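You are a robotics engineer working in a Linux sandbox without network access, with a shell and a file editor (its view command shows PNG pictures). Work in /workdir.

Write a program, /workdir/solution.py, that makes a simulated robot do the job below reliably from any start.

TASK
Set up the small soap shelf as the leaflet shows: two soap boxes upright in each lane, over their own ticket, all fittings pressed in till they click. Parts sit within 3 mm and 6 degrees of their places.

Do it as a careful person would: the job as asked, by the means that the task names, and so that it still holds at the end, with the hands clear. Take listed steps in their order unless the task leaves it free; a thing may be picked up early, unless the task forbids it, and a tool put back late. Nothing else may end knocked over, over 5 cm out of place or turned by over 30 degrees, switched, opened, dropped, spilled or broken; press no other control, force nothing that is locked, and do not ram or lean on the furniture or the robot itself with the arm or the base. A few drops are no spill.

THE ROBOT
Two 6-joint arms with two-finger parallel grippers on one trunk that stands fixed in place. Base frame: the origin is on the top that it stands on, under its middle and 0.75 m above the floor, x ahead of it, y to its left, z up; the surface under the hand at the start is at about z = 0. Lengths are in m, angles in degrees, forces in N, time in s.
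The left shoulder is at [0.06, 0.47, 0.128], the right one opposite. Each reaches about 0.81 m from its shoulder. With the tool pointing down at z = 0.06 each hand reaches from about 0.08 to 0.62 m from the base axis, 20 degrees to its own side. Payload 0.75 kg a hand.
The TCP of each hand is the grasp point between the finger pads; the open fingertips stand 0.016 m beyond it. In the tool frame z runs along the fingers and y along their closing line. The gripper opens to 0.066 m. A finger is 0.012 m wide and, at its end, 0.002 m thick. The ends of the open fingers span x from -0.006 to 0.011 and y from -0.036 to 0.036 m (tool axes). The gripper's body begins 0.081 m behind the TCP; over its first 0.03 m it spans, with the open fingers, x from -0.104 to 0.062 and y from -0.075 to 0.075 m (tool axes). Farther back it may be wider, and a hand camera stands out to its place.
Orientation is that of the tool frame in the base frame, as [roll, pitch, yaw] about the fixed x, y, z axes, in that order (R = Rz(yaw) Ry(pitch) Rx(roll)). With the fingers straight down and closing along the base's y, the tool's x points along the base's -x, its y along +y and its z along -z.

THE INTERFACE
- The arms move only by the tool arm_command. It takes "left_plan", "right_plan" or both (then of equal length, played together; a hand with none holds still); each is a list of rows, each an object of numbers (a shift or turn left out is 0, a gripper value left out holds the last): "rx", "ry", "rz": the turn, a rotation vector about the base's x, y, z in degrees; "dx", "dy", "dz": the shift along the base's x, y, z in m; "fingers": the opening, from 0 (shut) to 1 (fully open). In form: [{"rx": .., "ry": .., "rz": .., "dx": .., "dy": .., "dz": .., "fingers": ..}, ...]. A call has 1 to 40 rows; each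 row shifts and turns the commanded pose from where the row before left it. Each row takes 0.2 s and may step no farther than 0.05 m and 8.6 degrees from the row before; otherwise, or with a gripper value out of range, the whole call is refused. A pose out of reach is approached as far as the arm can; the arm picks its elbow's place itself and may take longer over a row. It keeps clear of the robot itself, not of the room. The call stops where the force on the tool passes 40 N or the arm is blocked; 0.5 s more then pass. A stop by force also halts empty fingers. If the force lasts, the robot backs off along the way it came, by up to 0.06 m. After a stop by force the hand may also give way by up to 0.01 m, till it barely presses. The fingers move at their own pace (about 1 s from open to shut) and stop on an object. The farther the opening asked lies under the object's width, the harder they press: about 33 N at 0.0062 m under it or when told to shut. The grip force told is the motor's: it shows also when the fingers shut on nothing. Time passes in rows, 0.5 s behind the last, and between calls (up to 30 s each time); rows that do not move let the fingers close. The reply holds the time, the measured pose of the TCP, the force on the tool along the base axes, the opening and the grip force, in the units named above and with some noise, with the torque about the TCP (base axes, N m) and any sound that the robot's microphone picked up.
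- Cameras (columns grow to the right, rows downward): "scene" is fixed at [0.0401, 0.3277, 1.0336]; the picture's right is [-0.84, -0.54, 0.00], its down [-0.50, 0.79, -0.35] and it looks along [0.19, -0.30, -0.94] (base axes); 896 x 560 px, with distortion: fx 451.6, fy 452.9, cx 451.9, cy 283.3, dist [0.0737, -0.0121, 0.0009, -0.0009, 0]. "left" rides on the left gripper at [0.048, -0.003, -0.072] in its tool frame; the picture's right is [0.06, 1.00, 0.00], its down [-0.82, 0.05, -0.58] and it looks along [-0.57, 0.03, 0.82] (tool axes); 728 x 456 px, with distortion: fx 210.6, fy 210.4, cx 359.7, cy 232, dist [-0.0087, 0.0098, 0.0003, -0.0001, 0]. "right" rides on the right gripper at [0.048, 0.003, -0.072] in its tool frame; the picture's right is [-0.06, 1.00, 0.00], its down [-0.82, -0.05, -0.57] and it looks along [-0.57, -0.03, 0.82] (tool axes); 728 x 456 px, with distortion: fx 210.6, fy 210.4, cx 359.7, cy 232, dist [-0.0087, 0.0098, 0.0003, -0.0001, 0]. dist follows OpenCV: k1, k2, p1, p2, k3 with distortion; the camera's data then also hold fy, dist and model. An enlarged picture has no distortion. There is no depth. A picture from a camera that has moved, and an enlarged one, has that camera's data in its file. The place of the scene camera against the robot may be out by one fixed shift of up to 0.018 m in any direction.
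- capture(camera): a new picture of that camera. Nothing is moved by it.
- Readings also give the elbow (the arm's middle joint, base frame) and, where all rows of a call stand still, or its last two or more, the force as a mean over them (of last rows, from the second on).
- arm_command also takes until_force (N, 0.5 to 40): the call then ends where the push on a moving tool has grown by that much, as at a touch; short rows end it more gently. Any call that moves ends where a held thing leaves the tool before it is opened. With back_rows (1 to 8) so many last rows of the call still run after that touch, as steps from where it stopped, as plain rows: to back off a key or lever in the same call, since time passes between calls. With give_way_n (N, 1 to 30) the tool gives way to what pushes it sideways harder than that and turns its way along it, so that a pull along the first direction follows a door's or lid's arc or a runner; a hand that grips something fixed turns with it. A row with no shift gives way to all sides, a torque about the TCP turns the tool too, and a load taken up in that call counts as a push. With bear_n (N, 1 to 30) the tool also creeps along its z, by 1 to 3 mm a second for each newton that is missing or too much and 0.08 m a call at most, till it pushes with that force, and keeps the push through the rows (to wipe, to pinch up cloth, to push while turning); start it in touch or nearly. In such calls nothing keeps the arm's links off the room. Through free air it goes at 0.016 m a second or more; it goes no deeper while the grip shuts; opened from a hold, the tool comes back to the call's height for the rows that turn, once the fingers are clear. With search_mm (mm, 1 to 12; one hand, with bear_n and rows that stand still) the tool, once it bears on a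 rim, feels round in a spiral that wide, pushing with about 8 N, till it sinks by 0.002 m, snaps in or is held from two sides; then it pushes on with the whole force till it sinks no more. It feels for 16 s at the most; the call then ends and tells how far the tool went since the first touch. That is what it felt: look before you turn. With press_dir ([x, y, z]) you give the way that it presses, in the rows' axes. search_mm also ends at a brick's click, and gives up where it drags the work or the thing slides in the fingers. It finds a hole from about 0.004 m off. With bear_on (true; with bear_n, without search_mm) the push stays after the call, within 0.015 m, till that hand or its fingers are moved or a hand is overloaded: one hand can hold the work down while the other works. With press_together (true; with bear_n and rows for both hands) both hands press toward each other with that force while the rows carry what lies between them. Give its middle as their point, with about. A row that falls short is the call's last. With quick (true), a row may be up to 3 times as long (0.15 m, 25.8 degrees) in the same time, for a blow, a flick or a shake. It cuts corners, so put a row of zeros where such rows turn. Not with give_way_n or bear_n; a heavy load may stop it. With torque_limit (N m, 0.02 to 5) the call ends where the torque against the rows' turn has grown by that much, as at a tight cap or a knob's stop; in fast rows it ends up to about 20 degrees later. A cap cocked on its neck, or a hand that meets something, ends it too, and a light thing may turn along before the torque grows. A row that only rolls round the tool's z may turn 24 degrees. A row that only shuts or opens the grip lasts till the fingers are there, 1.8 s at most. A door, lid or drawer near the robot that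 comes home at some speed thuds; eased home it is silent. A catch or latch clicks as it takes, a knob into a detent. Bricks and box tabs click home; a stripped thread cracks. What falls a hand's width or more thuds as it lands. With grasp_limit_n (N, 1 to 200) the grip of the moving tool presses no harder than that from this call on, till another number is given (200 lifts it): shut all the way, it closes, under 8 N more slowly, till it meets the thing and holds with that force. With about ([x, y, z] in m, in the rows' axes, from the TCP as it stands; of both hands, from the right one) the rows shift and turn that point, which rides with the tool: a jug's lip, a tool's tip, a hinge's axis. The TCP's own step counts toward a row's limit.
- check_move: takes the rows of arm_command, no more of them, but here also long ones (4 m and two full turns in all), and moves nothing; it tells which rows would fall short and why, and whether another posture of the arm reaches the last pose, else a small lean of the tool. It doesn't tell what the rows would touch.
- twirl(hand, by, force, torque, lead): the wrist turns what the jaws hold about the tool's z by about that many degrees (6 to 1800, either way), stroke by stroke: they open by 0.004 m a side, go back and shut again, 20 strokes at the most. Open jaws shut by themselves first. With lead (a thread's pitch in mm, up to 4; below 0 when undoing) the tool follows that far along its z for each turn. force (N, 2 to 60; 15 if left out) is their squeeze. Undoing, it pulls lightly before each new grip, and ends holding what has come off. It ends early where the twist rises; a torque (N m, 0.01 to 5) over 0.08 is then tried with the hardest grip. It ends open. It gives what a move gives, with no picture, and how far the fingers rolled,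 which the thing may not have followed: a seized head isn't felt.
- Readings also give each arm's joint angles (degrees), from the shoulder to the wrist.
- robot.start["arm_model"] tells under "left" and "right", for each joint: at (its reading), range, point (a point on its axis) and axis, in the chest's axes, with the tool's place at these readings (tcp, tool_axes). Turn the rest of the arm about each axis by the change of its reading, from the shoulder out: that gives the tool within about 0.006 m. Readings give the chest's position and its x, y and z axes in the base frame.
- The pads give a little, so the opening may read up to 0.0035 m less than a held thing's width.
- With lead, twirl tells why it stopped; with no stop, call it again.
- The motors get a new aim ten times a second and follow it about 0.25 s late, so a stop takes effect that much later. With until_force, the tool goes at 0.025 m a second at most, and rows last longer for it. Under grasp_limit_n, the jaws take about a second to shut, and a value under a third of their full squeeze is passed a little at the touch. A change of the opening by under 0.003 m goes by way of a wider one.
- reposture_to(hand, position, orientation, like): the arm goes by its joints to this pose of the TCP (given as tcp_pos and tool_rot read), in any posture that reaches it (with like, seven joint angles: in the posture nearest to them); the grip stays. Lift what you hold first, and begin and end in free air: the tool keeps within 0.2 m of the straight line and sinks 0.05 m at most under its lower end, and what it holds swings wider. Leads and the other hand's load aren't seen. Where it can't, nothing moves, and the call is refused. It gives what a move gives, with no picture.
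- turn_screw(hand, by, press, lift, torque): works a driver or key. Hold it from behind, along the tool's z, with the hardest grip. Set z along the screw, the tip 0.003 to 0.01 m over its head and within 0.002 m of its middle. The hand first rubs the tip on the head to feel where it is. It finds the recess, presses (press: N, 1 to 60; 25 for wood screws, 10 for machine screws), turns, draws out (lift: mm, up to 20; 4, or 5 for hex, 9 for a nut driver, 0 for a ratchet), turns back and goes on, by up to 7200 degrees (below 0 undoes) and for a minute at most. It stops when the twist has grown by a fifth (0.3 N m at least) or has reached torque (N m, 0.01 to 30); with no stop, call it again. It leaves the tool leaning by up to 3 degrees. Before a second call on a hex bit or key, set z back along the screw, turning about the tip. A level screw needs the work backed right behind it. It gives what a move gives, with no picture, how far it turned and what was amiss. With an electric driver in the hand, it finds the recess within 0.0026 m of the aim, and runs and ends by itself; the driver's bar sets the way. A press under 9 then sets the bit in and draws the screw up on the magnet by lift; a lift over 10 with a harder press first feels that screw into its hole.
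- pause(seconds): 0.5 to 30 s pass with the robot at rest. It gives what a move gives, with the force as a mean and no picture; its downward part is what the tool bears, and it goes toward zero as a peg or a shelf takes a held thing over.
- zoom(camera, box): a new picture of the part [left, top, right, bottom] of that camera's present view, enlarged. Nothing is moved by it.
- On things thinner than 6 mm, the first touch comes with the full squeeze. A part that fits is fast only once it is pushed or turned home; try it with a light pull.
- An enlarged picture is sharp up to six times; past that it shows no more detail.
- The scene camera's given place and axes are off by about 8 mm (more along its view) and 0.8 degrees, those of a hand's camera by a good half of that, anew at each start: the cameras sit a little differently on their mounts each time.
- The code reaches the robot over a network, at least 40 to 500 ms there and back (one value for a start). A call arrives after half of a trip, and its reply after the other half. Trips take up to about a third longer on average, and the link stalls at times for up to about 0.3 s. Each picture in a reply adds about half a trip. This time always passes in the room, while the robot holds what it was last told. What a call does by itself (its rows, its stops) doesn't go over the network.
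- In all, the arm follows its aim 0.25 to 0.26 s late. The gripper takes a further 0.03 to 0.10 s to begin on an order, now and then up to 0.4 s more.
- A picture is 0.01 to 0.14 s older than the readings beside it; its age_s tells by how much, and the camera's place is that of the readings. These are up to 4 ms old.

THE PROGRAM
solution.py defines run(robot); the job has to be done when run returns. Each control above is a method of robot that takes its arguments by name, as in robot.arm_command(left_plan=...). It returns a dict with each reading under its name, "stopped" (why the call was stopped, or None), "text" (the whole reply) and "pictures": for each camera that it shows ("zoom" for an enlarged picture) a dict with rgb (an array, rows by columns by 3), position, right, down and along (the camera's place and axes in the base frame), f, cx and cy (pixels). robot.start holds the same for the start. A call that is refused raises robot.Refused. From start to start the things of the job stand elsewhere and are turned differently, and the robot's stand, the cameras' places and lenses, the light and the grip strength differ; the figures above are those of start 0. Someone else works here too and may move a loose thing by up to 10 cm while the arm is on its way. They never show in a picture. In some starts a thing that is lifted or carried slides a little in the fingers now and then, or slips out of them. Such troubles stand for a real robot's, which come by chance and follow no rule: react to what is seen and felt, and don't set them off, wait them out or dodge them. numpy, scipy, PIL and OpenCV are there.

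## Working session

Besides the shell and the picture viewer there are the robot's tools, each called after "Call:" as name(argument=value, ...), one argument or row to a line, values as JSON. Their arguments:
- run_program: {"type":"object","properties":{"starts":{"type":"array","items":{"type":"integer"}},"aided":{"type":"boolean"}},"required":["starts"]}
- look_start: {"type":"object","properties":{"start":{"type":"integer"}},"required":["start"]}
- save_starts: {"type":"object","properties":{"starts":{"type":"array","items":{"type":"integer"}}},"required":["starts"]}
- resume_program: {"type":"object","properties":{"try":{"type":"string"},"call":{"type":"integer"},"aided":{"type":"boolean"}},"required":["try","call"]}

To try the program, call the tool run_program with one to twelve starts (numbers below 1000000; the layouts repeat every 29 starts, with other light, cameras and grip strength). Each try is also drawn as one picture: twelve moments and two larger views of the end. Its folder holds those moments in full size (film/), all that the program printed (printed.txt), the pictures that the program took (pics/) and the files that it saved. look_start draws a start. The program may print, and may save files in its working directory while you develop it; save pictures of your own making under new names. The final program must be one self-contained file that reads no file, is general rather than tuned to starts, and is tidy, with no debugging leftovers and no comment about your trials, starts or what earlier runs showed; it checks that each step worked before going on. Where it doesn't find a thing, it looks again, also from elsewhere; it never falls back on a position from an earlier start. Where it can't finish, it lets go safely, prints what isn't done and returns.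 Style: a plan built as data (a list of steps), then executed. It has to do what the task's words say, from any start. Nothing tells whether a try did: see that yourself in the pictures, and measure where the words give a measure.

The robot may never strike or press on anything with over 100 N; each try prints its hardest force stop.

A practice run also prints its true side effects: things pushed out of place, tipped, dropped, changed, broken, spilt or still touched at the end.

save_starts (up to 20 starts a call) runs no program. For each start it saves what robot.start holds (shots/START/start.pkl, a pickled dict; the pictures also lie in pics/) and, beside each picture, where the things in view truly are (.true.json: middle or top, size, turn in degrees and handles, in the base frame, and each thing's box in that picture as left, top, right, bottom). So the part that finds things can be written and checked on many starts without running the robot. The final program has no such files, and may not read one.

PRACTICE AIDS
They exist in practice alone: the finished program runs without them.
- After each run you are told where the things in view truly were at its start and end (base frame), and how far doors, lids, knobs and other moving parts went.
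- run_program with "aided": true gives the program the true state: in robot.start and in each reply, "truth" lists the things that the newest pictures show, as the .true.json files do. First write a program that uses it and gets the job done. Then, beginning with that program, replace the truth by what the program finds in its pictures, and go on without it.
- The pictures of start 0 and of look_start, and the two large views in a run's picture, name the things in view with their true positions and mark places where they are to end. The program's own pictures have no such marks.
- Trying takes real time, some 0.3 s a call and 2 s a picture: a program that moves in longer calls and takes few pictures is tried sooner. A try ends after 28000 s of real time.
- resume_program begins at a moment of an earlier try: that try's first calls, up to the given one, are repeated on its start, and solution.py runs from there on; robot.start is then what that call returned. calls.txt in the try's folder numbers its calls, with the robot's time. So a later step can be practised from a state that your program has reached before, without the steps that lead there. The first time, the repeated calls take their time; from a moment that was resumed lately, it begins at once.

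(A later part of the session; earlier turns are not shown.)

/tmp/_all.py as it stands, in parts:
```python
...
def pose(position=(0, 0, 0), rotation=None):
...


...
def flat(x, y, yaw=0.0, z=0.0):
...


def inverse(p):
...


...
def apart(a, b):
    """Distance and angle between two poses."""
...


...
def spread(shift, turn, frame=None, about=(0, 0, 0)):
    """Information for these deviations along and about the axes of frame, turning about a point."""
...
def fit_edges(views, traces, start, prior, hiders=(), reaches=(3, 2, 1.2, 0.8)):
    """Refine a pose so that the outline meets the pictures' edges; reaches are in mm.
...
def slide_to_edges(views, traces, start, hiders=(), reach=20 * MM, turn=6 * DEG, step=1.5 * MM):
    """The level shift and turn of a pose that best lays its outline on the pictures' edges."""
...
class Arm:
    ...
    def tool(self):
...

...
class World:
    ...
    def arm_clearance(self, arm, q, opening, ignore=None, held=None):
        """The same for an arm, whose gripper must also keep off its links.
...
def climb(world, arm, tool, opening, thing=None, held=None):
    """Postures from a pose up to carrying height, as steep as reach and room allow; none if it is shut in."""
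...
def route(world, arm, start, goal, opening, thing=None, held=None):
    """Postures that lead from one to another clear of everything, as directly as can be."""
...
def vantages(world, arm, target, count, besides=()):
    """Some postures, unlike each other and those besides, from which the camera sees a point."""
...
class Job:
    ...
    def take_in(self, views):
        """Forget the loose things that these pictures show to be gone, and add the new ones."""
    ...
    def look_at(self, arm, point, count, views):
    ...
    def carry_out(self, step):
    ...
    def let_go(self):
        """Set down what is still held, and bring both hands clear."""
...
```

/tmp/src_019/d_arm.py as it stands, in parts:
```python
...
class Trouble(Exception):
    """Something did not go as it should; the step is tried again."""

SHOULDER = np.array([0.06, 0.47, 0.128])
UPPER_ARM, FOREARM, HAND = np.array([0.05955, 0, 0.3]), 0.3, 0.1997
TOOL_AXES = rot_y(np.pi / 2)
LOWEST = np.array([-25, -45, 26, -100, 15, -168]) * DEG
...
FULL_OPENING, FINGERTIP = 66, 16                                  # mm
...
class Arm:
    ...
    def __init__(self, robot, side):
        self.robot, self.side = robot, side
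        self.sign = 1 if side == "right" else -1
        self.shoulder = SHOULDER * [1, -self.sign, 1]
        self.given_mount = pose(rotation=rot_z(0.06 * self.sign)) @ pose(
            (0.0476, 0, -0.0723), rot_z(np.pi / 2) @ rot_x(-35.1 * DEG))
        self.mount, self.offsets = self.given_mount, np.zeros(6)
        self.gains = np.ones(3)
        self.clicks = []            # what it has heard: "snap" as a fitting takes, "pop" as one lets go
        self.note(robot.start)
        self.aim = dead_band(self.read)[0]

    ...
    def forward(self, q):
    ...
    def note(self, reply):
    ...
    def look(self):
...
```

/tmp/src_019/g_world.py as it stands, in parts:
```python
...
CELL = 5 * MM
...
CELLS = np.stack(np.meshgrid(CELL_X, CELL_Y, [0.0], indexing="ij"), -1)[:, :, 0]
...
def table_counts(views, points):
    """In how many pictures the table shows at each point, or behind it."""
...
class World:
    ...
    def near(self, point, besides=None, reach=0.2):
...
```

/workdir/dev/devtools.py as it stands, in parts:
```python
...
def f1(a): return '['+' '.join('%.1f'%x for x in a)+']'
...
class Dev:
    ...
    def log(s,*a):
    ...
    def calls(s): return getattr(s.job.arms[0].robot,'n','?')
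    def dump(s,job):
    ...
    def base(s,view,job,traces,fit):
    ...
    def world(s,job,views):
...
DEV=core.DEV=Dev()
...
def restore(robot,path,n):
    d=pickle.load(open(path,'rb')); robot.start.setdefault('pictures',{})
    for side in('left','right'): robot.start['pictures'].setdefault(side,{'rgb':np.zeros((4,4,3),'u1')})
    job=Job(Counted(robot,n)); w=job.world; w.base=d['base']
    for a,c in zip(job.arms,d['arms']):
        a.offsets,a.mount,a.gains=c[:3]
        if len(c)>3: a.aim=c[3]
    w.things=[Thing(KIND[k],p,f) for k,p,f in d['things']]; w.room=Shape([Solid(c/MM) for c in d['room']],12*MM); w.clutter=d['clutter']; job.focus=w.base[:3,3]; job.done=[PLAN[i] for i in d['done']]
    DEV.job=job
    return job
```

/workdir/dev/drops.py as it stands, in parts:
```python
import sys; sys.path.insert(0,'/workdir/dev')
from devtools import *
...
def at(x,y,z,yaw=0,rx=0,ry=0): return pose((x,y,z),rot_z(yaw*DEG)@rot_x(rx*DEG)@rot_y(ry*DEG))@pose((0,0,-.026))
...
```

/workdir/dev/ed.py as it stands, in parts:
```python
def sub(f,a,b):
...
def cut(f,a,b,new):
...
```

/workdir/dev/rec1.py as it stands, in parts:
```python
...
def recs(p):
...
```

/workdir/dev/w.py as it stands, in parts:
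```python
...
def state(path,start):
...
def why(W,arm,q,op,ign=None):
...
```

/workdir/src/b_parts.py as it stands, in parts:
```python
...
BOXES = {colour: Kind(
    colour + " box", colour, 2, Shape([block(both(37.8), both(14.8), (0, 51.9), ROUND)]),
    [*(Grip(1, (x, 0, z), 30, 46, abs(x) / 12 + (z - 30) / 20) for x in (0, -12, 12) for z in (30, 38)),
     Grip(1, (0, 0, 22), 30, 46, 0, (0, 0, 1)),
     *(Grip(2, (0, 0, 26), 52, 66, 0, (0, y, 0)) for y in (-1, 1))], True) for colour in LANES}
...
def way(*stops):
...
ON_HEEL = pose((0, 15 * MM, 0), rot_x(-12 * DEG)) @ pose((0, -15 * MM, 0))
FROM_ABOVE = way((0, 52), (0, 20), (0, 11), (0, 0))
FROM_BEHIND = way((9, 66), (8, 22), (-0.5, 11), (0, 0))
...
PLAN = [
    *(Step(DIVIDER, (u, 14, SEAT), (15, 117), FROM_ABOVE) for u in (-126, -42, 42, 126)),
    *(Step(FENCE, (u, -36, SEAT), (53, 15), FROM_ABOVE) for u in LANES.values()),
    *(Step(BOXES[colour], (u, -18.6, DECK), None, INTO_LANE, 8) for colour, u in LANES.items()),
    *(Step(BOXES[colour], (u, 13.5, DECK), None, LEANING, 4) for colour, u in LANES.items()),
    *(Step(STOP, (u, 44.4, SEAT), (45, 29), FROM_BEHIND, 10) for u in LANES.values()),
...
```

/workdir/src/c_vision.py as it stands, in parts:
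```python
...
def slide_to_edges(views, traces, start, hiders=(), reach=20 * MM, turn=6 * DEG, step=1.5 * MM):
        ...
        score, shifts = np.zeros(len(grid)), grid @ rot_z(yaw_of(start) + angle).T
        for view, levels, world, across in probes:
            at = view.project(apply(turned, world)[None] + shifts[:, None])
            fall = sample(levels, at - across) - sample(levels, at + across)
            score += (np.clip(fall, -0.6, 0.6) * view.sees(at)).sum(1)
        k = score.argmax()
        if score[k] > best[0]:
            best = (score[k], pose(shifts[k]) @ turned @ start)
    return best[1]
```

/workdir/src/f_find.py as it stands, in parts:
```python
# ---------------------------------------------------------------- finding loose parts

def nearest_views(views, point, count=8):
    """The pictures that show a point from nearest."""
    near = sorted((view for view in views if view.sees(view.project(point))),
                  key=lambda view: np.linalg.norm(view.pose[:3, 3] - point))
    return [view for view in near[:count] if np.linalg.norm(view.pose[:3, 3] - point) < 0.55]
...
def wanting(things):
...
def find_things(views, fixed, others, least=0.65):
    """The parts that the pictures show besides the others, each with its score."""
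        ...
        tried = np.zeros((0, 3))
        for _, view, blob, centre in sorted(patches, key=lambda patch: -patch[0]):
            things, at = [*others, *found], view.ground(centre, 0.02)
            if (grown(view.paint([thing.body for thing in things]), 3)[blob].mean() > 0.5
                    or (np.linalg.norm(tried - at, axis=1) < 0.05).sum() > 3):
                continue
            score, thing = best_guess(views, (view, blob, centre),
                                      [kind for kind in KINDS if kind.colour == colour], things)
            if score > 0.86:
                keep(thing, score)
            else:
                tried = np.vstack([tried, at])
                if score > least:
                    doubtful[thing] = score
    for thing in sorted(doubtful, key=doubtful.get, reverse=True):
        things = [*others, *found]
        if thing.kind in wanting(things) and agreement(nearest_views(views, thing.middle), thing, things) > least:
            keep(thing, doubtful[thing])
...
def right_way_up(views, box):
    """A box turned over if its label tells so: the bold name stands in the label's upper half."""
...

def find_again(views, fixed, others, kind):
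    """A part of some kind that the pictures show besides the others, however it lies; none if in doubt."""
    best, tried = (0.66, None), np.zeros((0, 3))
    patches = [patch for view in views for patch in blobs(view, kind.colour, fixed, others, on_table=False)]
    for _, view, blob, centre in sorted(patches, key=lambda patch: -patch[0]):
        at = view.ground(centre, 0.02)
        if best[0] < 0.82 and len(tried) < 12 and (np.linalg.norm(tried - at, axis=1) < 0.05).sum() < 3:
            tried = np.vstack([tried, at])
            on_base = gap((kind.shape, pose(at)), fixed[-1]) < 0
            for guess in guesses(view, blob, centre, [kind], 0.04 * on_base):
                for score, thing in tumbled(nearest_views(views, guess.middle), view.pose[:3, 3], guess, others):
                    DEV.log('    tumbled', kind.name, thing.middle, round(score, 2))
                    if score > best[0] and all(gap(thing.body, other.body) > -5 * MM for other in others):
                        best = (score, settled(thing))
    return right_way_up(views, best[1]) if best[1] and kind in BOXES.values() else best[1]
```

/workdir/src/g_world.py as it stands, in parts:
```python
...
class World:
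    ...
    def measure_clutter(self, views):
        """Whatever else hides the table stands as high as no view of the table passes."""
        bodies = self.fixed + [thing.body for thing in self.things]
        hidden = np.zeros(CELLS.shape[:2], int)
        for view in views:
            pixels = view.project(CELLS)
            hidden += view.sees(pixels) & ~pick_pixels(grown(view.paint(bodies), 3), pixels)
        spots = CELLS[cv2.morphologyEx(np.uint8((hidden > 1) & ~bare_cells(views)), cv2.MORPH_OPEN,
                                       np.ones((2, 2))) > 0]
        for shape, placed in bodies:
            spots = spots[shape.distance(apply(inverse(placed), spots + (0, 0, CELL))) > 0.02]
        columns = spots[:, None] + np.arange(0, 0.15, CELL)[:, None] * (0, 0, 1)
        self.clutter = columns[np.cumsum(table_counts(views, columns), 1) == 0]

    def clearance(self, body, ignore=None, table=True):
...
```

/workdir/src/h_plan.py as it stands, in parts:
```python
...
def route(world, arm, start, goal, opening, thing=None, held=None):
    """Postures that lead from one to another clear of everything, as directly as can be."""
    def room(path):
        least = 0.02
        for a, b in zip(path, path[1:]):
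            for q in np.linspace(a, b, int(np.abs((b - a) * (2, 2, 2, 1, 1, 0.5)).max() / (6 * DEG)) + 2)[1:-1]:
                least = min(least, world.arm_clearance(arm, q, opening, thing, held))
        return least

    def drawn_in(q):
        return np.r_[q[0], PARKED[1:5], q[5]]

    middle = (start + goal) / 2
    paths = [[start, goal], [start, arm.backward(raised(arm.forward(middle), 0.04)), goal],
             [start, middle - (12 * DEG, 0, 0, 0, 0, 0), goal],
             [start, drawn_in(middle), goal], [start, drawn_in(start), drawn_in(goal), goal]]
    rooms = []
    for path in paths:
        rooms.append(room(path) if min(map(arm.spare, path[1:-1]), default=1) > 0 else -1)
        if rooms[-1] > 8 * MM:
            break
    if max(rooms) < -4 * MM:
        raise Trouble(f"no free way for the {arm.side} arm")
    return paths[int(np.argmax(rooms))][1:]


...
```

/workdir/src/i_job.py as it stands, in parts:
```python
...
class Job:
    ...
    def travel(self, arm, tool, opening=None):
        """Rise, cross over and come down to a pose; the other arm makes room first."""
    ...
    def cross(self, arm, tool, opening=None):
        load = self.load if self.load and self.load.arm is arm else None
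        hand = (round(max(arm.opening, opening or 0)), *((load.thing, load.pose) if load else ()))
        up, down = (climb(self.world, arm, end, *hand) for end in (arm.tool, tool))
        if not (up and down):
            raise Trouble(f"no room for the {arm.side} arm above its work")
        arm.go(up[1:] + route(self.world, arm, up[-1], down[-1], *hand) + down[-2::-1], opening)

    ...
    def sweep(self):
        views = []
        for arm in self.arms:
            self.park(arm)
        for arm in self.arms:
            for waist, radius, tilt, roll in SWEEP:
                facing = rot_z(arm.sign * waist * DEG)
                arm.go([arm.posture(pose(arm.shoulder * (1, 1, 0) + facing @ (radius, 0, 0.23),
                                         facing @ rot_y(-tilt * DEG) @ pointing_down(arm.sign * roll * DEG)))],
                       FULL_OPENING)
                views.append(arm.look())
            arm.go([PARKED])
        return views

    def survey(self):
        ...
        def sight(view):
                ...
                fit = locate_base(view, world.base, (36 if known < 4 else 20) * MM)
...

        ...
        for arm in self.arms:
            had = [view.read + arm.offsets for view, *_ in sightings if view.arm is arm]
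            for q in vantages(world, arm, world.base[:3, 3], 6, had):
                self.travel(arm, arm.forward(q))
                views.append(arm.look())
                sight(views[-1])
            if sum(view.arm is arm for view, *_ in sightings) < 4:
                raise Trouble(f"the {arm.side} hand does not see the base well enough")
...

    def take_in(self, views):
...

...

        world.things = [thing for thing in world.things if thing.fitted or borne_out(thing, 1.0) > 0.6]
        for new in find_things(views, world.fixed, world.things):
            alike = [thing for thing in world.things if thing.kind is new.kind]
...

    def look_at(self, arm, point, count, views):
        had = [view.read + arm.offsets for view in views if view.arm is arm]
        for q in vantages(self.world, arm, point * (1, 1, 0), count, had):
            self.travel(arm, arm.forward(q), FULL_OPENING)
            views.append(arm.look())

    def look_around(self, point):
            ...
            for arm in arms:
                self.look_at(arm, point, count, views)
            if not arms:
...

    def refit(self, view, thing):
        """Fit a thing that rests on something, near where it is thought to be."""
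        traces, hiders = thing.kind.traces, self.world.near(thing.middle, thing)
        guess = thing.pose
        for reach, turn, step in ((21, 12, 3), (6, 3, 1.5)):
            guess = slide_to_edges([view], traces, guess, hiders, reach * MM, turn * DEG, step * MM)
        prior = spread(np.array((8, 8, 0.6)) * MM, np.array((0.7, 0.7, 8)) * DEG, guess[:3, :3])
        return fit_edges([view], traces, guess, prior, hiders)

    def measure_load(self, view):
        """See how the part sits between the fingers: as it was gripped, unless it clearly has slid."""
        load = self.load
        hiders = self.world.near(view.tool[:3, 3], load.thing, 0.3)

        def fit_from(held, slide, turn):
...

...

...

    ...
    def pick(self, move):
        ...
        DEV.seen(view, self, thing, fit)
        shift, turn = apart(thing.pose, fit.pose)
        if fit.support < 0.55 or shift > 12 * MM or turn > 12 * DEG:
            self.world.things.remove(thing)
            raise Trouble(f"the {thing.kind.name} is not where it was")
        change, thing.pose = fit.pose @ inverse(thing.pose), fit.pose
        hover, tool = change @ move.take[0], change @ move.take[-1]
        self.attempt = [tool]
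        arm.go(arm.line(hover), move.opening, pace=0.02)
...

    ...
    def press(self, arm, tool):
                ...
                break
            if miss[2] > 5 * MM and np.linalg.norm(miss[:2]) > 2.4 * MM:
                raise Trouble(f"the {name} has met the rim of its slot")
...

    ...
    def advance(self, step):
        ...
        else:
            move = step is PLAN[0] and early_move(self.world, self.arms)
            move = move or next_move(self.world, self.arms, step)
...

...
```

```bash
cd /workdir; cat > /tmp/e.py <<'EOF'
import sys; sys.path.insert(0,'/workdir/dev')
from ed import *
F='src/f_find.py'
sub(F,'''            if score > 0.86:
                keep''','''            if score > SURE:
                keep''')
sub(F,'''# ---------------------------------------------------------------- finding loose parts

''','''# ---------------------------------------------------------------- finding loose parts

SURE = 0.86                 # a score that leaves no doubt


''')
sub(F,'def find_again(views','def find_fallen(views')
sub(F,'''    return right_way_up(views, best[1]) if best[1] and kind in BOXES.values() else best[1]
''','''    return best[1]


def find_changes(views, fixed, others):
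    """The parts that have been moved or have fallen. Boxes are apt to end up leaning on something."""
    found = [thing for thing, score in find_things(views, fixed, others).items()
             if score > SURE or thing.kind not in BOXES.values()]
    for kind in wanting(others + found):
        found += filter(None, [find_fallen(views, fixed, others + found, kind)])
    return [right_way_up(views, thing) if thing.kind in BOXES.values() else thing for thing in found]
''')
F='src/g_world.py'
sub(F,'''        columns = spots[:, None] + np.arange(0, 0.15, CELL)[:, None] * (0, 0, 1)
        self.clutter = columns[np.cumsum(table_counts(views, columns), 1) == 0]
''','''        self.clutter = (spots[:, None] + np.arange(0, 0.15, CELL)[:, None] * (0, 0, 1)).reshape(-1, 3)
        self.carve(views)

    def carve(self, views):
        """Clutter stands only as high as no view of the table passes."""
        cells = tuple(np.rint((self.clutter - CELLS[0, 0])[:, :2] / CELL).astype(int).T)
        heights, ceiling = self.clutter[:, 2], np.full(CELLS.shape[:2], np.inf)
        np.minimum.at(ceiling, cells, np.where(table_counts(views, self.clutter) > 0, heights, np.inf))
        self.clutter = self.clutter[heights < ceiling[cells]]
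''')
sub(F,'"""Whatever else hides the table stands as high as no view of the table passes."""','"""Whatever else hides the table is in the way too."""')
F='src/b_parts.py'
sub(F,'FROM_ABOVE = way((0, 52), (0, 20), (0, 11), (0, 0))','FROM_ABOVE = way((0, 52), (-0.4, 20), (-0.4, 11), (-0.4, 0))')
F='src/d_arm.py'
sub(F,'''        self.note(robot.start)
''','''        self.looked = []            # the postures in which it has taken a look round
        self.note(robot.start)
''')
F='src/i_job.py'
sub(F,'''        for new in find_things(views, world.fixed, world.things):''','''        world.carve(views)
        for new in find_changes(views, world.fixed, world.things):''')
sub(F,'''        had = [view.read + arm.offsets for view in views if view.arm is arm]
        for q in vantages(self.world, arm, point * (1, 1, 0), count, had):
            self.travel(arm, arm.forward(q), FULL_OPENING)
            views.append(arm.look())
''','''        for q in vantages(self.world, arm, point * (1, 1, 0), count, arm.looked[-12:]):
            self.travel(arm, arm.forward(q), FULL_OPENING)
            views.append(arm.look())
            arm.looked.append(q)
''')
cut(F,'    def refit(self, view, thing):','    def measure_load','''    def refit(self, view, thing):
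        """Fit a thing that rests on something, near where it is thought to be."""
        traces, hiders = thing.kind.traces, self.world.near(thing.middle, thing)
        rise, tilt = (0.6, 0.7) if thing.upright else (2, 3)
        fits = []
        for turn in (0,) if thing.kind.two_faced or not thing.upright else (0, np.pi):
            guess = thing.pose @ flat(0, 0, turn)
            for reach, swing, step in ((21, 12, 3), (6, 3, 1.5)):
                guess = slide_to_edges([view], traces, guess, hiders, reach * MM, swing * DEG, step * MM)
            prior = spread(np.array((8, 8, rise)) * MM, np.array((tilt, tilt, 8)) * DEG, guess[:3, :3])
            fits.append(fit_edges([view], traces, guess, prior, hiders))
        return max(fits, key=lambda fit: fit.support * (fit.count > 20))

''')
sub(F,'''        shift, turn = apart(thing.pose, fit.pose)
        if fit.support < 0.55 or shift > 12 * MM or turn > 12 * DEG:
            self.world.things.remove(thing)
            raise Trouble(f"the {thing.kind.name} is not where it was")
        change, thing.pose = fit.pose @ inverse(thing.pose), fit.pose
''','''        shift, turn = apart(thing.pose, fit.pose)
        change, thing.pose = fit.pose @ inverse(thing.pose), fit.pose
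        if fit.support < 0.55 or shift > 12 * MM or turn > 12 * DEG:
            if fit.support < 0.7:
                self.world.things.remove(thing)
            raise Trouble(f"the {thing.kind.name} is not where it was")
''')
sub(F,'''            if miss[2] > 5 * MM and np.linalg.norm(miss[:2]) > 2.4 * MM:''','''            if miss[2] > 5 * MM and (np.linalg.norm(miss[:2]) > 2.4 * MM or arm.force[2] > 14):''')
sub(F,'''            move = step is PLAN[0] and early_move''','''            self.focus = min((thing.middle for thing in self.world.loose if thing.kind is step.kind),
                             key=lambda middle: np.linalg.norm(middle - self.focus), default=self.focus)
            move = step is PLAN[0] and early_move''')
EOF
python3 /tmp/e.py; cat dev/ed.py; cat dev/t14.py; cat dev/drops.py
```

```text
def sub(f,a,b):
    f='/workdir/'+f; s=open(f).read(); assert s.count(a)==1,(f,a,s.count(a)); open(f,'w').write(s.replace(a,b))
def cut(f,a,b,new):
    f='/workdir/'+f; s=open(f).read(); assert s.count(a)==1,(a,s.count(a)); i=s.index(a); j=s.index(b,i+1) if b else len(s); open(f,'w').write(s[:i]+new+s[j:])
from w import *
import sys,time
from t11 import world_of
def sim(W,arms,tag):
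    out=[]; t00=time.process_time()
    def do(m):
        T0=m.thing.pose@m.hold.tool; ld=(m.thing.kind.shape,inverse(m.hold.tool)); note=''
        try:
            h=(m.hold.grip.width,m.thing,inverse(m.hold.tool)); a,b=climb(W,m.arm,m.take[0],*h),climb(W,m.arm,m.way[0]@m.hold.tool,*h); route(W,m.arm,a[-1],b[-1],*h)
        except Trouble as e: note=' ROUTE '+str(e)
        s=f'{m.thing.kind.name}:{m.arm.side[0]}{slant(m.take[-1])}/{slant(m.way[-1]@m.hold.tool)}{"" if m.step else " RELAY"+f1(m.thing.middle[:2]/MM)+f1(m.way[-1][:2,3]/MM)}{note}'
        m.thing.pose=m.way[-1]
        if m.step: m.thing.fitted=True; m.thing.pose=W.base@m.step.seat
        return s
    for k in range(5):
        m=early_move(W,arms)
        if not m: break
        out.append('EARLY '+do(m))
    for step in PLAN:
        for k in range(5):
            t0=time.process_time()
            try: m=next_move(W,arms,step)
            except Trouble as e: out.append(f'FAIL {step}'); break
            dt=time.process_time()-t0; s=do(m)
            if not m.step or 'ROUTE' in s or dt>8: out.append(s+f' {dt:.0f}s')
            if m.step: break
    print(tag,f'{time.process_time()-t00:.0f}s',out,flush=True)
if __name__=='__main__':
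    for x in sys.argv[1:]:
        if x.isdigit():
            run=f'/workdir/runs/010_start{x}'; arms,base,views=load(run,int(x)); sim(world_of(run,base),arms,x)
        else:
            job=state(x,int(x.split('start')[1].split('/')[0])); sim(job.world,job.arms,x)
import sys; sys.path.insert(0,'/workdir/dev')
from devtools import *
def keep(views,name):
    pickle.dump(dict(truth=DEV.truth,views=[dict(side=v.arm.side,read=v.read,opening=v.opening,rgb=cv2.imencode('.png',np.uint8(np.clip(v.rgb,0,255)))[1],focal=v.focal,centre=v.centre,empty=np.packbits(v.empty)) for v in views]),open(name,'wb'))
def drop(job,thing,target):
    W=job.world; best=None
    for take in sorted(take_options(W,job.arms,thing,thing.pose),key=lambda o:o.strain):
        for turn in(0,np.pi):
            t=target@flat(0,0,turn); s=take.strain+strain(take.arm,t@take.hold.tool)
            if s<(best[0] if best else 99) and take.cost<99 and W.arm_clearance(take.arm,take.arm.backward(t@take.hold.tool),66,thing)>0: best=(s,take,t)
    _,take,t=best; arm=take.arm
    m=Move(arm,thing,take.hold,[s@take.hold.tool for s in take.way],take.opening,[t]); DEV.move(job,PLAN[7],m); job.pick(m)
    tool=t@inverse(job.load.pose); job.travel(arm,raised(tool,.02)); arm.go(arm.line(tool),pace=.01); arm.set_fingers(66); job.load=None; W.things.remove(thing)
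    arm.go(arm.line(raised(tool,.06)),pace=.02); DEV.dump(job); n=DEV.calls()
    views=[]; job.look_at(arm,t[:3,3],4,views); keep(views,f'drop{n}.pkl')
def at(x,y,z,yaw=0,rx=0,ry=0): return pose((x,y,z),rot_z(yaw*DEG)@rot_x(rx*DEG)@rot_y(ry*DEG))@pose((0,0,-.026))
def run(robot):
    job=restore(robot,'/workdir/runs/019_start9/stateN.pkl'.replace('N',str(N)),N); W=job.world; b=W.base; by=yaw_of(b)/DEG
    box=lambda x,y:min(W.loose,key=lambda t:np.linalg.norm(t.middle[:2]-(x,y)))
    drop(job,box(.495,-.062),at(.33,-.33,.06,120,42))
    drop(job,box(.122,-.251),at(.20,-.37,.045,100,0,78))
    drop(job,box(.344,-.149),at(*apply(b,(.165,0,0))[:2],.065,by+10,25))
    drop(job,box(.148,-.034),at(*apply(b,(-.03,.02,0))[:2],.12,by+25,20))
    t=box(.247,-.103); drop(job,box(.269,-.253),at(*apply(t.pose,(0,.028,0))[:2],.09,yaw_of(t.pose)/DEG+10,-25))
    for a in job.arms: job.park(a)
    DEV.dump(job)
```

```bash
cd /workdir/runs; for r in 021_start9 022_start9 019_start16 019_start8; do echo $r; ls $r | tr '\n' ' '; echo; head -2 $r/calls.txt | cut -c1-150; tail -2 $r/calls.txt | cut -c1-150; done; grep -n "^36[0-4]\b" 019_start16/calls.txt | cut -c1-200; tail -5 019_start8/log.txt | cut -c1-200
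```

```text
021_start9
calls.txt drop213.pkl drop233.pkl drop253.pkl film film.png log.txt pics printed.txt rec.pkl solution.py state199.pkl state213.pkl state221.pkl state233.pkl state241.pkl state253.pkl state261.pkl v01a.jpg v02a.jpg v03a.jpg v04a.jpg 
1 2.3 s arm_command
2 6.2 s arm_command
270 682.0 s arm_command
271 684.8 s arm_command
022_start9
calls.txt drop271.pkl drop292.pkl film film.png log.txt pics printed.txt rec.pkl solution.py state272.pkl state280.pkl state292.pkl state301.pkl v01a.jpg 
1 2.3 s arm_command
2 6.2 s arm_command
300 760.2 s capture
301 765.7 s arm_command
019_start16
calls.txt film film.png held110.pkl held131.pkl held154.pkl held172.pkl held191.pkl held207.pkl held223.pkl held245.pkl held285.pkl held309.pkl held333.pkl held343.pkl held346.pkl held92.pkl log.txt pics printed.txt rec.pkl solution.py state100.pkl state121.pkl state144.pkl state161.pkl state179.pkl state197.pkl state213.pkl state234.pkl state255.pkl state275.pkl state299.pkl state323.pkl state353.pkl state81.pkl v01a.jpg v01b.jpg v02a.jpg v02b.jpg v03a.jpg v03b.jpg v04a.jpg v04b.jpg v05a.jpg v05b.jpg v06a.jpg v06b.jpg v07a.jpg v07b.jpg v08a.jpg v08b.jpg v09a.jpg v09b.jpg v09c.jpg v10a.jpg v11a.jpg v11b.jpg v11c.jpg v12a.jpg v12b.jpg v12c.jpg v13a.jpg v13b.jpg v14a.jpg 
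1 2.7 s arm_command
2 5.7 s arm_command
434 882.8 s arm_command
435 887.4 s arm_command
019_start8
calls.txt film film.png held109.pkl held127.pkl held147.pkl held165.pkl held185.pkl held202.pkl held220.pkl held239.pkl held257.pkl held275.pkl held315.pkl held318.pkl held339.pkl held361.pkl held383.pkl held404.pkl held427.pkl held447.pkl held466.pkl held491.pkl held509.pkl held526.pkl held545.pkl held564.pkl held92.pkl log.txt pics printed.txt rec.pkl solution.py state117.pkl state136.pkl state154.pkl state174.pkl state191.pkl state210.pkl state229.pkl state246.pkl state264.pkl state285.pkl state305.pkl state329.pkl state349.pkl state372.pkl state394.pkl state416.pkl state436.pkl state454.pkl state480.pkl state498.pkl state515.pkl state534.pkl state554.pkl state81.pkl state99.pkl v01a.jpg v01b.jpg v02a.jpg v02b.jpg v03a.jpg v03b.jpg v04a.jpg v04b.jpg v05a.jpg v05b.jpg v06a.jpg v06b.jpg v07a.jpg v07b.jpg v08a.jpg v08b.jpg v09a.jpg v09b.jpg v10a.jpg v10b.jpg v11a.jpg v11b.jpg v11c.jpg v12a.jpg v13a.jpg v13b.jpg v13c.jpg v14a.jpg v14b.jpg v14c.jpg v15a.jpg v15b.jpg v15c.jpg v16a.jpg v16b.jpg v16c.jpg v17a.jpg v17b.jpg v17c.jpg v18a.jpg v18b.jpg v19a.jpg v19b.jpg v20a.jpg v20b.jpg v21a.jpg v21b.jpg v22a.jpg v22b.jpg v23a.jpg v23b.jpg v24a.jpg v24b.jpg v25a.jpg v25b.jpg 
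1 3.4 s arm_command
2 6.5 s arm_command
665 1489.1 s arm_command
666 1493.0 s arm_command
360:360 688.0 s arm_command
361:361 690.2 s arm_command
362:362 693.2 s arm_command
363:363 694.3 s arm_command
364:364 695.9 s arm_command
  TROUBLE at call 643: no flag can be brought to its place; open 66.0 tips [396.0 -51.9 175.7]
  world: wanting [] []
  TROUBLE at call 653: no flag can be brought to its place; open 66.0 tips [397.2 -51.5 175.7]
  world: wanting [] []
  TROUBLE at call 663: no flag can be brought to its place; open 66.0 tips [396.8 -51.0 171.0]
```

```bash
cd /workdir; cat > solution.py <<'EOF'
import sys; sys.path.insert(0,'/workdir/dev')
from devtools import *
def run(robot):
    job=restore(robot,'/workdir/runs/021_start9/state261.pkl',261); job.busy=job.arms[1]
    for c in((.327,-.332,.03),(.197,-.366,.038),(.412,-.009,.04)):
        views=[]; job.look_at(job.busy,np.array(c),4,views); job.take_in(views)
    try:
        for step in PLAN[:13]:
            if step not in job.done: job.carry_out(step)
    except Trouble as t: print('GIVE UP',t)
    job.let_go(); DEV.dump(job)
EOF
sed -i "s/DEV.log('    tumbled', kind.name, thing.middle, round(score, 2))/DEV.tumbled(thing, score)/" src/f_find.py; cat >> dev/devtools.py <<'EOF'
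Dev.tumbled=lambda s,t,sc:sc>.62 and s.log('    tumbled',t.kind.name,f1(t.middle/MM),f1(t.pose[2,:3]),round(sc,2))
EOF
```

```text
(no output)
```

Call:
resume_program(
  try="021_start9",
  call=261,
  aided=true,
)

```text
start 9: the program crashed; ended at 654 s after 0 calls; force stops 0; side effects: none; picture: runs/023_start9/film.png
truly, at the start (base frame, m): slotted shelf base middle [0.394, 0.167, 0.011], turned -88.0 degrees; lavender soap box middle [0.122, -0.251, 0.026], turned 34.0 degrees; lavender soap box middle [0.344, -0.149, 0.026], turned 178.0 degrees; olive soap box middle [0.269, -0.253, 0.026], turned 44.0 degrees; olive soap box middle [0.495, -0.062, 0.026], turned -119.0 degrees; orange soap box middle [0.148, -0.034, 0.026], turned -137.0 degrees; orange soap box middle [0.247, -0.103, 0.026], turned -10.0 degrees; lane divider middle [0.236, 0.381, 0.023], turned 166.0 degrees; lane divider middle [0.217, 0.151, 0.023], turned -9.0 degrees; lane divider middle [0.336, 0.451, 0.023], turned 104.0 degrees; lane divider middle [0.513, 0.49, 0.023], turned 14.0 degrees; front fence middle [0.446, 0.388, 0.014], turned -59.0 degrees; back stop middle [0.359, 0.359, 0.028], turned -5.0 degrees; lavender price ticket middle [0.517, 0.287, 0.016], turned -101.0 degrees; front fence middle [0.399, 0.63, 0.014], turned 100.0 degrees; back stop middle [0.597, 0.614, 0.028], turned -20.0 degrees
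truly, at the end (base frame, m): slotted shelf base middle [0.394, 0.167, 0.011], turned -88.0 degrees; lavender soap box middle [0.196, -0.362, 0.038], turned 100.0 degrees; lavender soap box middle [0.354, -0.138, 0.026], turned -179.0 degrees; olive soap box middle [0.269, -0.253, 0.026], turned 44.0 degrees; olive soap box middle [0.327, -0.332, 0.03], turned 127.0 degrees; orange soap box middle [0.148, -0.034, 0.026], turned -137.0 degrees; orange soap box middle [0.247, -0.103, 0.026], turned -10.0 degrees; lane divider middle [0.406, 0.21, 0.037], turned -88.0 degrees; lane divider middle [0.409, 0.126, 0.037], turned 92.0 degrees; lane divider middle [0.403, 0.294, 0.037], turned 92.0 degrees; lane divider middle [0.413, 0.042, 0.037], turned 92.0 degrees; front fence middle [0.358, 0.166, 0.028], turned 92.0 degrees; back stop middle [0.359, 0.359, 0.028], turned -5.0 degrees; lavender price ticket middle [0.517, 0.287, 0.016], turned -101.0 degrees; front fence middle [0.361, 0.082, 0.028], turned 92.0 degrees; back stop middle [0.597, 0.614, 0.028], turned -20.0 degrees
Traceback (most recent call last):
  File "solution.py", line 6, in run
    views=[]; job.look_at(job.busy,np.array(c),4,views); job.take_in(views)
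              ~~~~~~~~~~~^^^^^^^^^^^^^^^^^^^^^^^^^^^^^^
  File "/tmp/_all.py", line 1824, in look_at
    self.travel(arm, arm.forward(q), FULL_OPENING)
    ~~~~~~~~~~~^^^^^^^^^^^^^^^^^^^^^^^^^^^^^^^^^^^
  File "/tmp/_all.py", line 1739, in travel
    self.cross(arm, tool, opening)
    ~~~~~~~~~~^^^^^^^^^^^^^^^^^^^^
  File "/tmp/_all.py", line 1747, in cross
    arm.go(up[1:] + route(self.world, arm, up[-1], down[-1], *hand) + down[-2::-1], opening)
                    ~~~~~^^^^^^^^^^^^^^^^^^^^^^^^^^^^^^^^^^^^^^^^^^
  File "/tmp/_all.py", line 1678, in route
    raise Trouble(f"no free way for the {arm.side} arm")
core.Trouble: no free way for the right arm
```

```bash
cd /workdir/dev; cat > t48.py <<'EOF'
from w import *
job=state('../runs/021_start9/state261.pkl',9); W=job.world; a=job.arms[1]
R=recs('../runs/021_start9/rec.pkl'); r=[x for x in R if x[0]==261][0][3]; r['text']=''; a.note(r); print(a.joints/DEG, a.tool[:3,3])
for q in vantages(W,a,np.array((.327,-.332,0)),4):
    up,down=(climb(W,a,e,66) for e in (a.tool,a.forward(q))); print('goal',q/DEG,len(up),len(down))
    s,g=up[-1],down[-1]
    try: route(W,a,s,g,66)
    except Trouble:
        di=lambda q:np.r_[q[0], PARKED[1:5], q[5]]
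        for p in([s,g],[s,di(s),di(g),g]):
          print('path')
          for x,y in zip(p,p[1:]):
            for k in np.linspace(x,y,9): print('  ',k/DEG,why(W,a,k,66))
EOF
python3 t48.py
```

```text
Traceback (most recent call last):
  File "/workdir/dev/t48.py", line 3, in <module>
    R=recs('../runs/021_start9/rec.pkl'); r=[x for x in R if x[0]==261][0][3]; r['text']=''; a.note(r); print(a.joints/DEG, a.tool[:3,3])
                                                                                             ~~~~~~^^^
  File "/tmp/_all.py", line 805, in note
    turn = Rotation.from_euler("xyz", reply[self.side + "_tool_rot"], degrees=True)
                                      ~~~~~^^^^^^^^^^^^^^^^^^^^^^^^^
KeyError: 'right_tool_rot'
```

```bash
cd /workdir/dev; sed -i 's/r=\[x for x in R if x\[0\]==261\]\[0\]\[3\]/r=[x for x in R if x[0]<=261 and x[1]=="arm_command"][-1][3]/' t48.py; python3 t48.py; python3 -c "
import pickle
from w import *
print([ (x[0],x[1],list(x[3])[:4]) for x in recs('../runs/021_start9/rec.pkl') if 258<x[0]<263])"
```

```text
[ 50.95   0.04 105.29   4.32  42.   148.76] [ 0.34 -0.11  0.18]
goal [   0.35   -9.55  117.72   24.25   79.86 -147.02] 1 1
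goal [ 80.79 -20.6  128.88 -31.34  63.68 -99.02] 1 1
goal [  7.58  35.13  57.41  25.17 104.12  58.18] 1 1
goal [ -8.05 -35.16 132.12   5.45  69.   158.62] 1 1
[(259, 'capture', ['stopped', 'taken', 'truth']), (260, 'arm_command', ['stopped', 't', 'left_tcp_pos', 'left_tool_rot']), (261, 'capture', ['stopped', 'taken', 'truth']), (262, 'arm_command', ['stopped', 't', 'left_tcp_pos', 'left_tool_rot'])]
```

```bash
cd /workdir/dev; cat ../runs/023_start9/log.txt; python3 - <<'EOF'
from w import *
for x in recs('../runs/023_start9/rec.pkl'): print(x[0],x[1])
import subprocess
print(open('../runs/023_start9/calls.txt').read()[-200:])
print([ (x[0],x[3].get('right_joint angles'),x[3].get('left_joint angles'),x[3].get('right_tcp_pos')) for x in recs('../runs/021_start9/rec.pkl') if 258<x[0]<263])
EOF
```

```text
253 632.9 s arm_command
254 637.0 s arm_command
255 637.5 s capture
256 640.6 s arm_command
257 641.1 s capture
258 649.4 s arm_command
259 649.8 s capture
260 652.9 s arm_command
261 653.3 s capture

[(259, None, None, None), (260, [51.9, 0.1, 0.0, 105.5, 1.0, 42.3, 148.2], [12.1, -8.9, 0.0, 84.6, 0.0, 104.0, 0.4], [0.3386, -0.1101, 0.178]), (261, None, None, None), (262, [12.6, -8.5, 0.0, 83.6, -0.1, 104.2, 0.8], [12.1, -8.9, 0.0, 84.6, 0.0, 104.0, 0.4], [0.3595, -0.4031, 0.3109])]cat: ../runs/023_start9/log.txt: No such file or directory
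```

```bash
cd /workdir; cat > /tmp/e.py <<'EOF'
import sys; sys.path.insert(0,'/workdir/dev')
from ed import *
F='src/i_job.py'
sub(F,'''        for q in vantages(self.world, arm, point * (1, 1, 0), count, arm.looked[-12:]):
            self.travel(arm, arm.forward(q), FULL_OPENING)
            views.append(arm.look())
            arm.looked.append(q)
''','''        """Take pictures of a point from some sides that the hand has not seen it from."""
        for q in vantages(self.world, arm, point * (1, 1, 0), count, arm.looked[-12:]):
            arm.looked.append(q)
            try:
                self.travel(arm, arm.forward(q), FULL_OPENING)
            except NoWay:
                continue
            yield arm.look()
''')
sub(F,'def look_at(self, arm, point, count, views):','def look_at(self, arm, point, count):')
sub(F,'self.look_at(arm, point, count, views)','views += self.look_at(arm, point, count)')
sub(F,'''        views = []
        self.look_at(self.busy, self.world.base[:3, 3], 3, views)
''','''        views = list(self.look_at(self.busy, self.world.base[:3, 3], 3))
''')
sub(F,'''            had = [view.read + arm.offsets for view, *_ in sightings if view.arm is arm]
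            for q in vantages(world, arm, world.base[:3, 3], 6, had):
                self.travel(arm, arm.forward(q))
                views.append(arm.look())
                sight(views[-1])
''','''            arm.looked = [view.read + arm.offsets for view, *_ in sightings if view.arm is arm]
            for view in self.look_at(arm, world.base[:3, 3], 6):
                views.append(view)
                sight(view)
''')
sub(F,'raise Trouble(f"no room for the {arm.side} arm above its work")','raise NoWay(f"no room for the {arm.side} arm above its work")')
sub('src/h_plan.py','raise Trouble(f"no free way for','raise NoWay(f"no free way for')
sub('src/d_arm.py','''

SHOULDER =''','''

class NoWay(Trouble):
    """A move cannot be made, and was not begun."""


SHOULDER =''')
EOF
python3 /tmp/e.py; cat > solution.py <<'EOF'
import sys; sys.path.insert(0,'/workdir/dev')
from devtools import *
def run(robot):
    job=restore(robot,'/workdir/runs/021_start9/state261.pkl',261); job.busy=job.arms[1]
    for a in job.arms: print(a.joints/DEG,a.opening,a.aim/DEG)
    a=job.busy; W=job.world
    for q in vantages(W,a,np.array((.327,-.332,0)),4):
        up,down=(climb(W,a,e,66) for e in (a.tool,a.forward(q))); print('goal',q/DEG,len(up),len(down))
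        try: route(W,a,up[-1],down[-1],66)
        except Trouble: print('no')
EOF
```

```text
(no output)
```

Call:
resume_program(
  try="021_start9",
  call=261,
  aided=true,
)

```text
start 9: the program ran to its end; ended at 654 s after 0 calls; force stops 0; side effects: none; picture: runs/024_start9/film.png
truly, at the start (base frame, m): slotted shelf base middle [0.394, 0.167, 0.011], turned -88.0 degrees; lavender soap box middle [0.122, -0.251, 0.026], turned 34.0 degrees; lavender soap box middle [0.344, -0.149, 0.026], turned 178.0 degrees; olive soap box middle [0.269, -0.253, 0.026], turned 44.0 degrees; olive soap box middle [0.495, -0.062, 0.026], turned -119.0 degrees; orange soap box middle [0.148, -0.034, 0.026], turned -137.0 degrees; orange soap box middle [0.247, -0.103, 0.026], turned -10.0 degrees; lane divider middle [0.236, 0.381, 0.023], turned 166.0 degrees; lane divider middle [0.217, 0.151, 0.023], turned -9.0 degrees; lane divider middle [0.336, 0.451, 0.023], turned 104.0 degrees; lane divider middle [0.513, 0.49, 0.023], turned 14.0 degrees; front fence middle [0.446, 0.388, 0.014], turned -59.0 degrees; back stop middle [0.359, 0.359, 0.028], turned -5.0 degrees; lavender price ticket middle [0.517, 0.287, 0.016], turned -101.0 degrees; front fence middle [0.399, 0.63, 0.014], turned 100.0 degrees; back stop middle [0.597, 0.614, 0.028], turned -20.0 degrees
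truly, at the end (base frame, m): slotted shelf base middle [0.394, 0.167, 0.011], turned -88.0 degrees; lavender soap box middle [0.196, -0.362, 0.038], turned 100.0 degrees; lavender soap box middle [0.354, -0.138, 0.026], turned -179.0 degrees; olive soap box middle [0.269, -0.253, 0.026], turned 44.0 degrees; olive soap box middle [0.327, -0.332, 0.03], turned 127.0 degrees; orange soap box middle [0.148, -0.034, 0.026], turned -137.0 degrees; orange soap box middle [0.247, -0.103, 0.026], turned -10.0 degrees; lane divider middle [0.406, 0.21, 0.037], turned -88.0 degrees; lane divider middle [0.409, 0.126, 0.037], turned 92.0 degrees; lane divider middle [0.403, 0.294, 0.037], turned 92.0 degrees; lane divider middle [0.413, 0.042, 0.037], turned 92.0 degrees; front fence middle [0.358, 0.166, 0.028], turned 92.0 degrees; back stop middle [0.359, 0.359, 0.028], turned -5.0 degrees; lavender price ticket middle [0.517, 0.287, 0.016], turned -101.0 degrees; front fence middle [0.361, 0.082, 0.028], turned 92.0 degrees; back stop middle [0.597, 0.614, 0.028], turned -20.0 degrees
[ 11.65  -8.96  84.9    0.23 104.03   1.66] 22.0 [ 11.94  -9.9   84.68   0.16 104.04   0.24]
[ 35.59 -24.77  83.13  -5.36 107.29 175.75] 65.9 [ 52.08  -0.3  105.75   1.06  42.13 148.33]
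goal [   0.35   -9.55  117.72   24.25   79.86 -147.02] 1 1
no
goal [ 80.79 -20.6  128.88 -31.34  63.68 -99.02] 1 1
no
goal [  7.58  35.13  57.41  25.17 104.12  58.18] 1 1
no
goal [ -8.05 -35.16 132.12   5.45  69.   158.62] 1 1
```

```bash
cd /workdir; cat > /tmp/e.py <<'EOF'
import sys; sys.path.insert(0,'/workdir/dev')
from ed import *
sub('src/h_plan.py','''    if max(rooms) < -4 * MM:''','''    if max(rooms) < min(world.arm_clearance(arm, start, opening, thing, held), 0) - 4 * MM:''')
sub('dev/devtools.py','''        if len(c)>3: a.aim=c[3]''','''        if len(c)>3 and abs(c[3]-a.aim).max()<2*DEG: a.aim=c[3]
        elif n: print('aim differs',a.side,(c[3]-a.aim)/DEG)''')
EOF
python3 /tmp/e.py; cat > solution.py <<'EOF'
import sys; sys.path.insert(0,'/workdir/dev')
from devtools import *
def run(robot):
    job=restore(robot,'/workdir/runs/021_start9/state241.pkl',241); job.busy=job.arms[1]
    for c in((.327,-.332,.03),(.197,-.366,.038)):
        job.take_in(list(job.look_at(job.busy,np.array(c),4)))
    try:
        for step in PLAN[:13]:
            if step not in job.done and step.kind is not BOXES['orange']: job.carry_out(step)
    except Trouble as t: print('GIVE UP',t)
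    job.let_go(); DEV.dump(job)
EOF
```

```text
(no output)
```

Call:
resume_program(
  try="021_start9",
  call=241,
  aided=true,
)

```text
start 9: the program ran to its end; ended at 1262 s after 266 calls; force stops 0; side effects: none; picture: runs/025_start9/film.png
truly, at the start (base frame, m): slotted shelf base middle [0.394, 0.167, 0.011], turned -88.0 degrees; lavender soap box middle [0.122, -0.251, 0.026], turned 34.0 degrees; lavender soap box middle [0.344, -0.149, 0.026], turned 178.0 degrees; olive soap box middle [0.269, -0.253, 0.026], turned 44.0 degrees; olive soap box middle [0.495, -0.062, 0.026], turned -119.0 degrees; orange soap box middle [0.148, -0.034, 0.026], turned -137.0 degrees; orange soap box middle [0.247, -0.103, 0.026], turned -10.0 degrees; lane divider middle [0.236, 0.381, 0.023], turned 166.0 degrees; lane divider middle [0.217, 0.151, 0.023], turned -9.0 degrees; lane divider middle [0.336, 0.451, 0.023], turned 104.0 degrees; lane divider middle [0.513, 0.49, 0.023], turned 14.0 degrees; front fence middle [0.446, 0.388, 0.014], turned -59.0 degrees; back stop middle [0.359, 0.359, 0.028], turned -5.0 degrees; lavender price ticket middle [0.517, 0.287, 0.016], turned -101.0 degrees; front fence middle [0.399, 0.63, 0.014], turned 100.0 degrees; back stop middle [0.597, 0.614, 0.028], turned -20.0 degrees
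truly, at the end (base frame, m): slotted shelf base middle [0.394, 0.167, 0.011], turned -88.0 degrees; lavender soap box middle [0.373, 0.25, 0.047], turned -88.0 degrees; lavender soap box middle [0.404, 0.25, 0.047], turned -87.0 degrees; olive soap box middle [0.408, 0.167, 0.047], turned 92.0 degrees; olive soap box middle [0.375, 0.166, 0.047], turned -88.0 degrees; orange soap box middle [0.148, -0.034, 0.026], turned -137.0 degrees; orange soap box middle [0.247, -0.103, 0.026], turned -10.0 degrees; lane divider middle [0.406, 0.21, 0.037], turned -88.0 degrees; lane divider middle [0.409, 0.126, 0.037], turned 92.0 degrees; lane divider middle [0.403, 0.294, 0.037], turned 92.0 degrees; lane divider middle [0.413, 0.042, 0.037], turned 92.0 degrees; front fence middle [0.358, 0.166, 0.028], turned 92.0 degrees; back stop middle [0.359, 0.359, 0.028], turned -5.0 degrees; lavender price ticket middle [0.517, 0.287, 0.016], turned -101.0 degrees; front fence middle [0.361, 0.082, 0.028], turned 92.0 degrees; back stop middle [0.597, 0.614, 0.028], turned -20.0 degrees
At the lavender box at -84, -18.6 mm on the base: something is in the way of the hand.
At the lavender box at -84, -18.6 mm on the base: something is in the way of the hand.
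At the lavender box at -84, -18.6 mm on the base: something is in the way of the hand.
At the lavender box at -84, -18.6 mm on the base: something is in the way of the hand.
```

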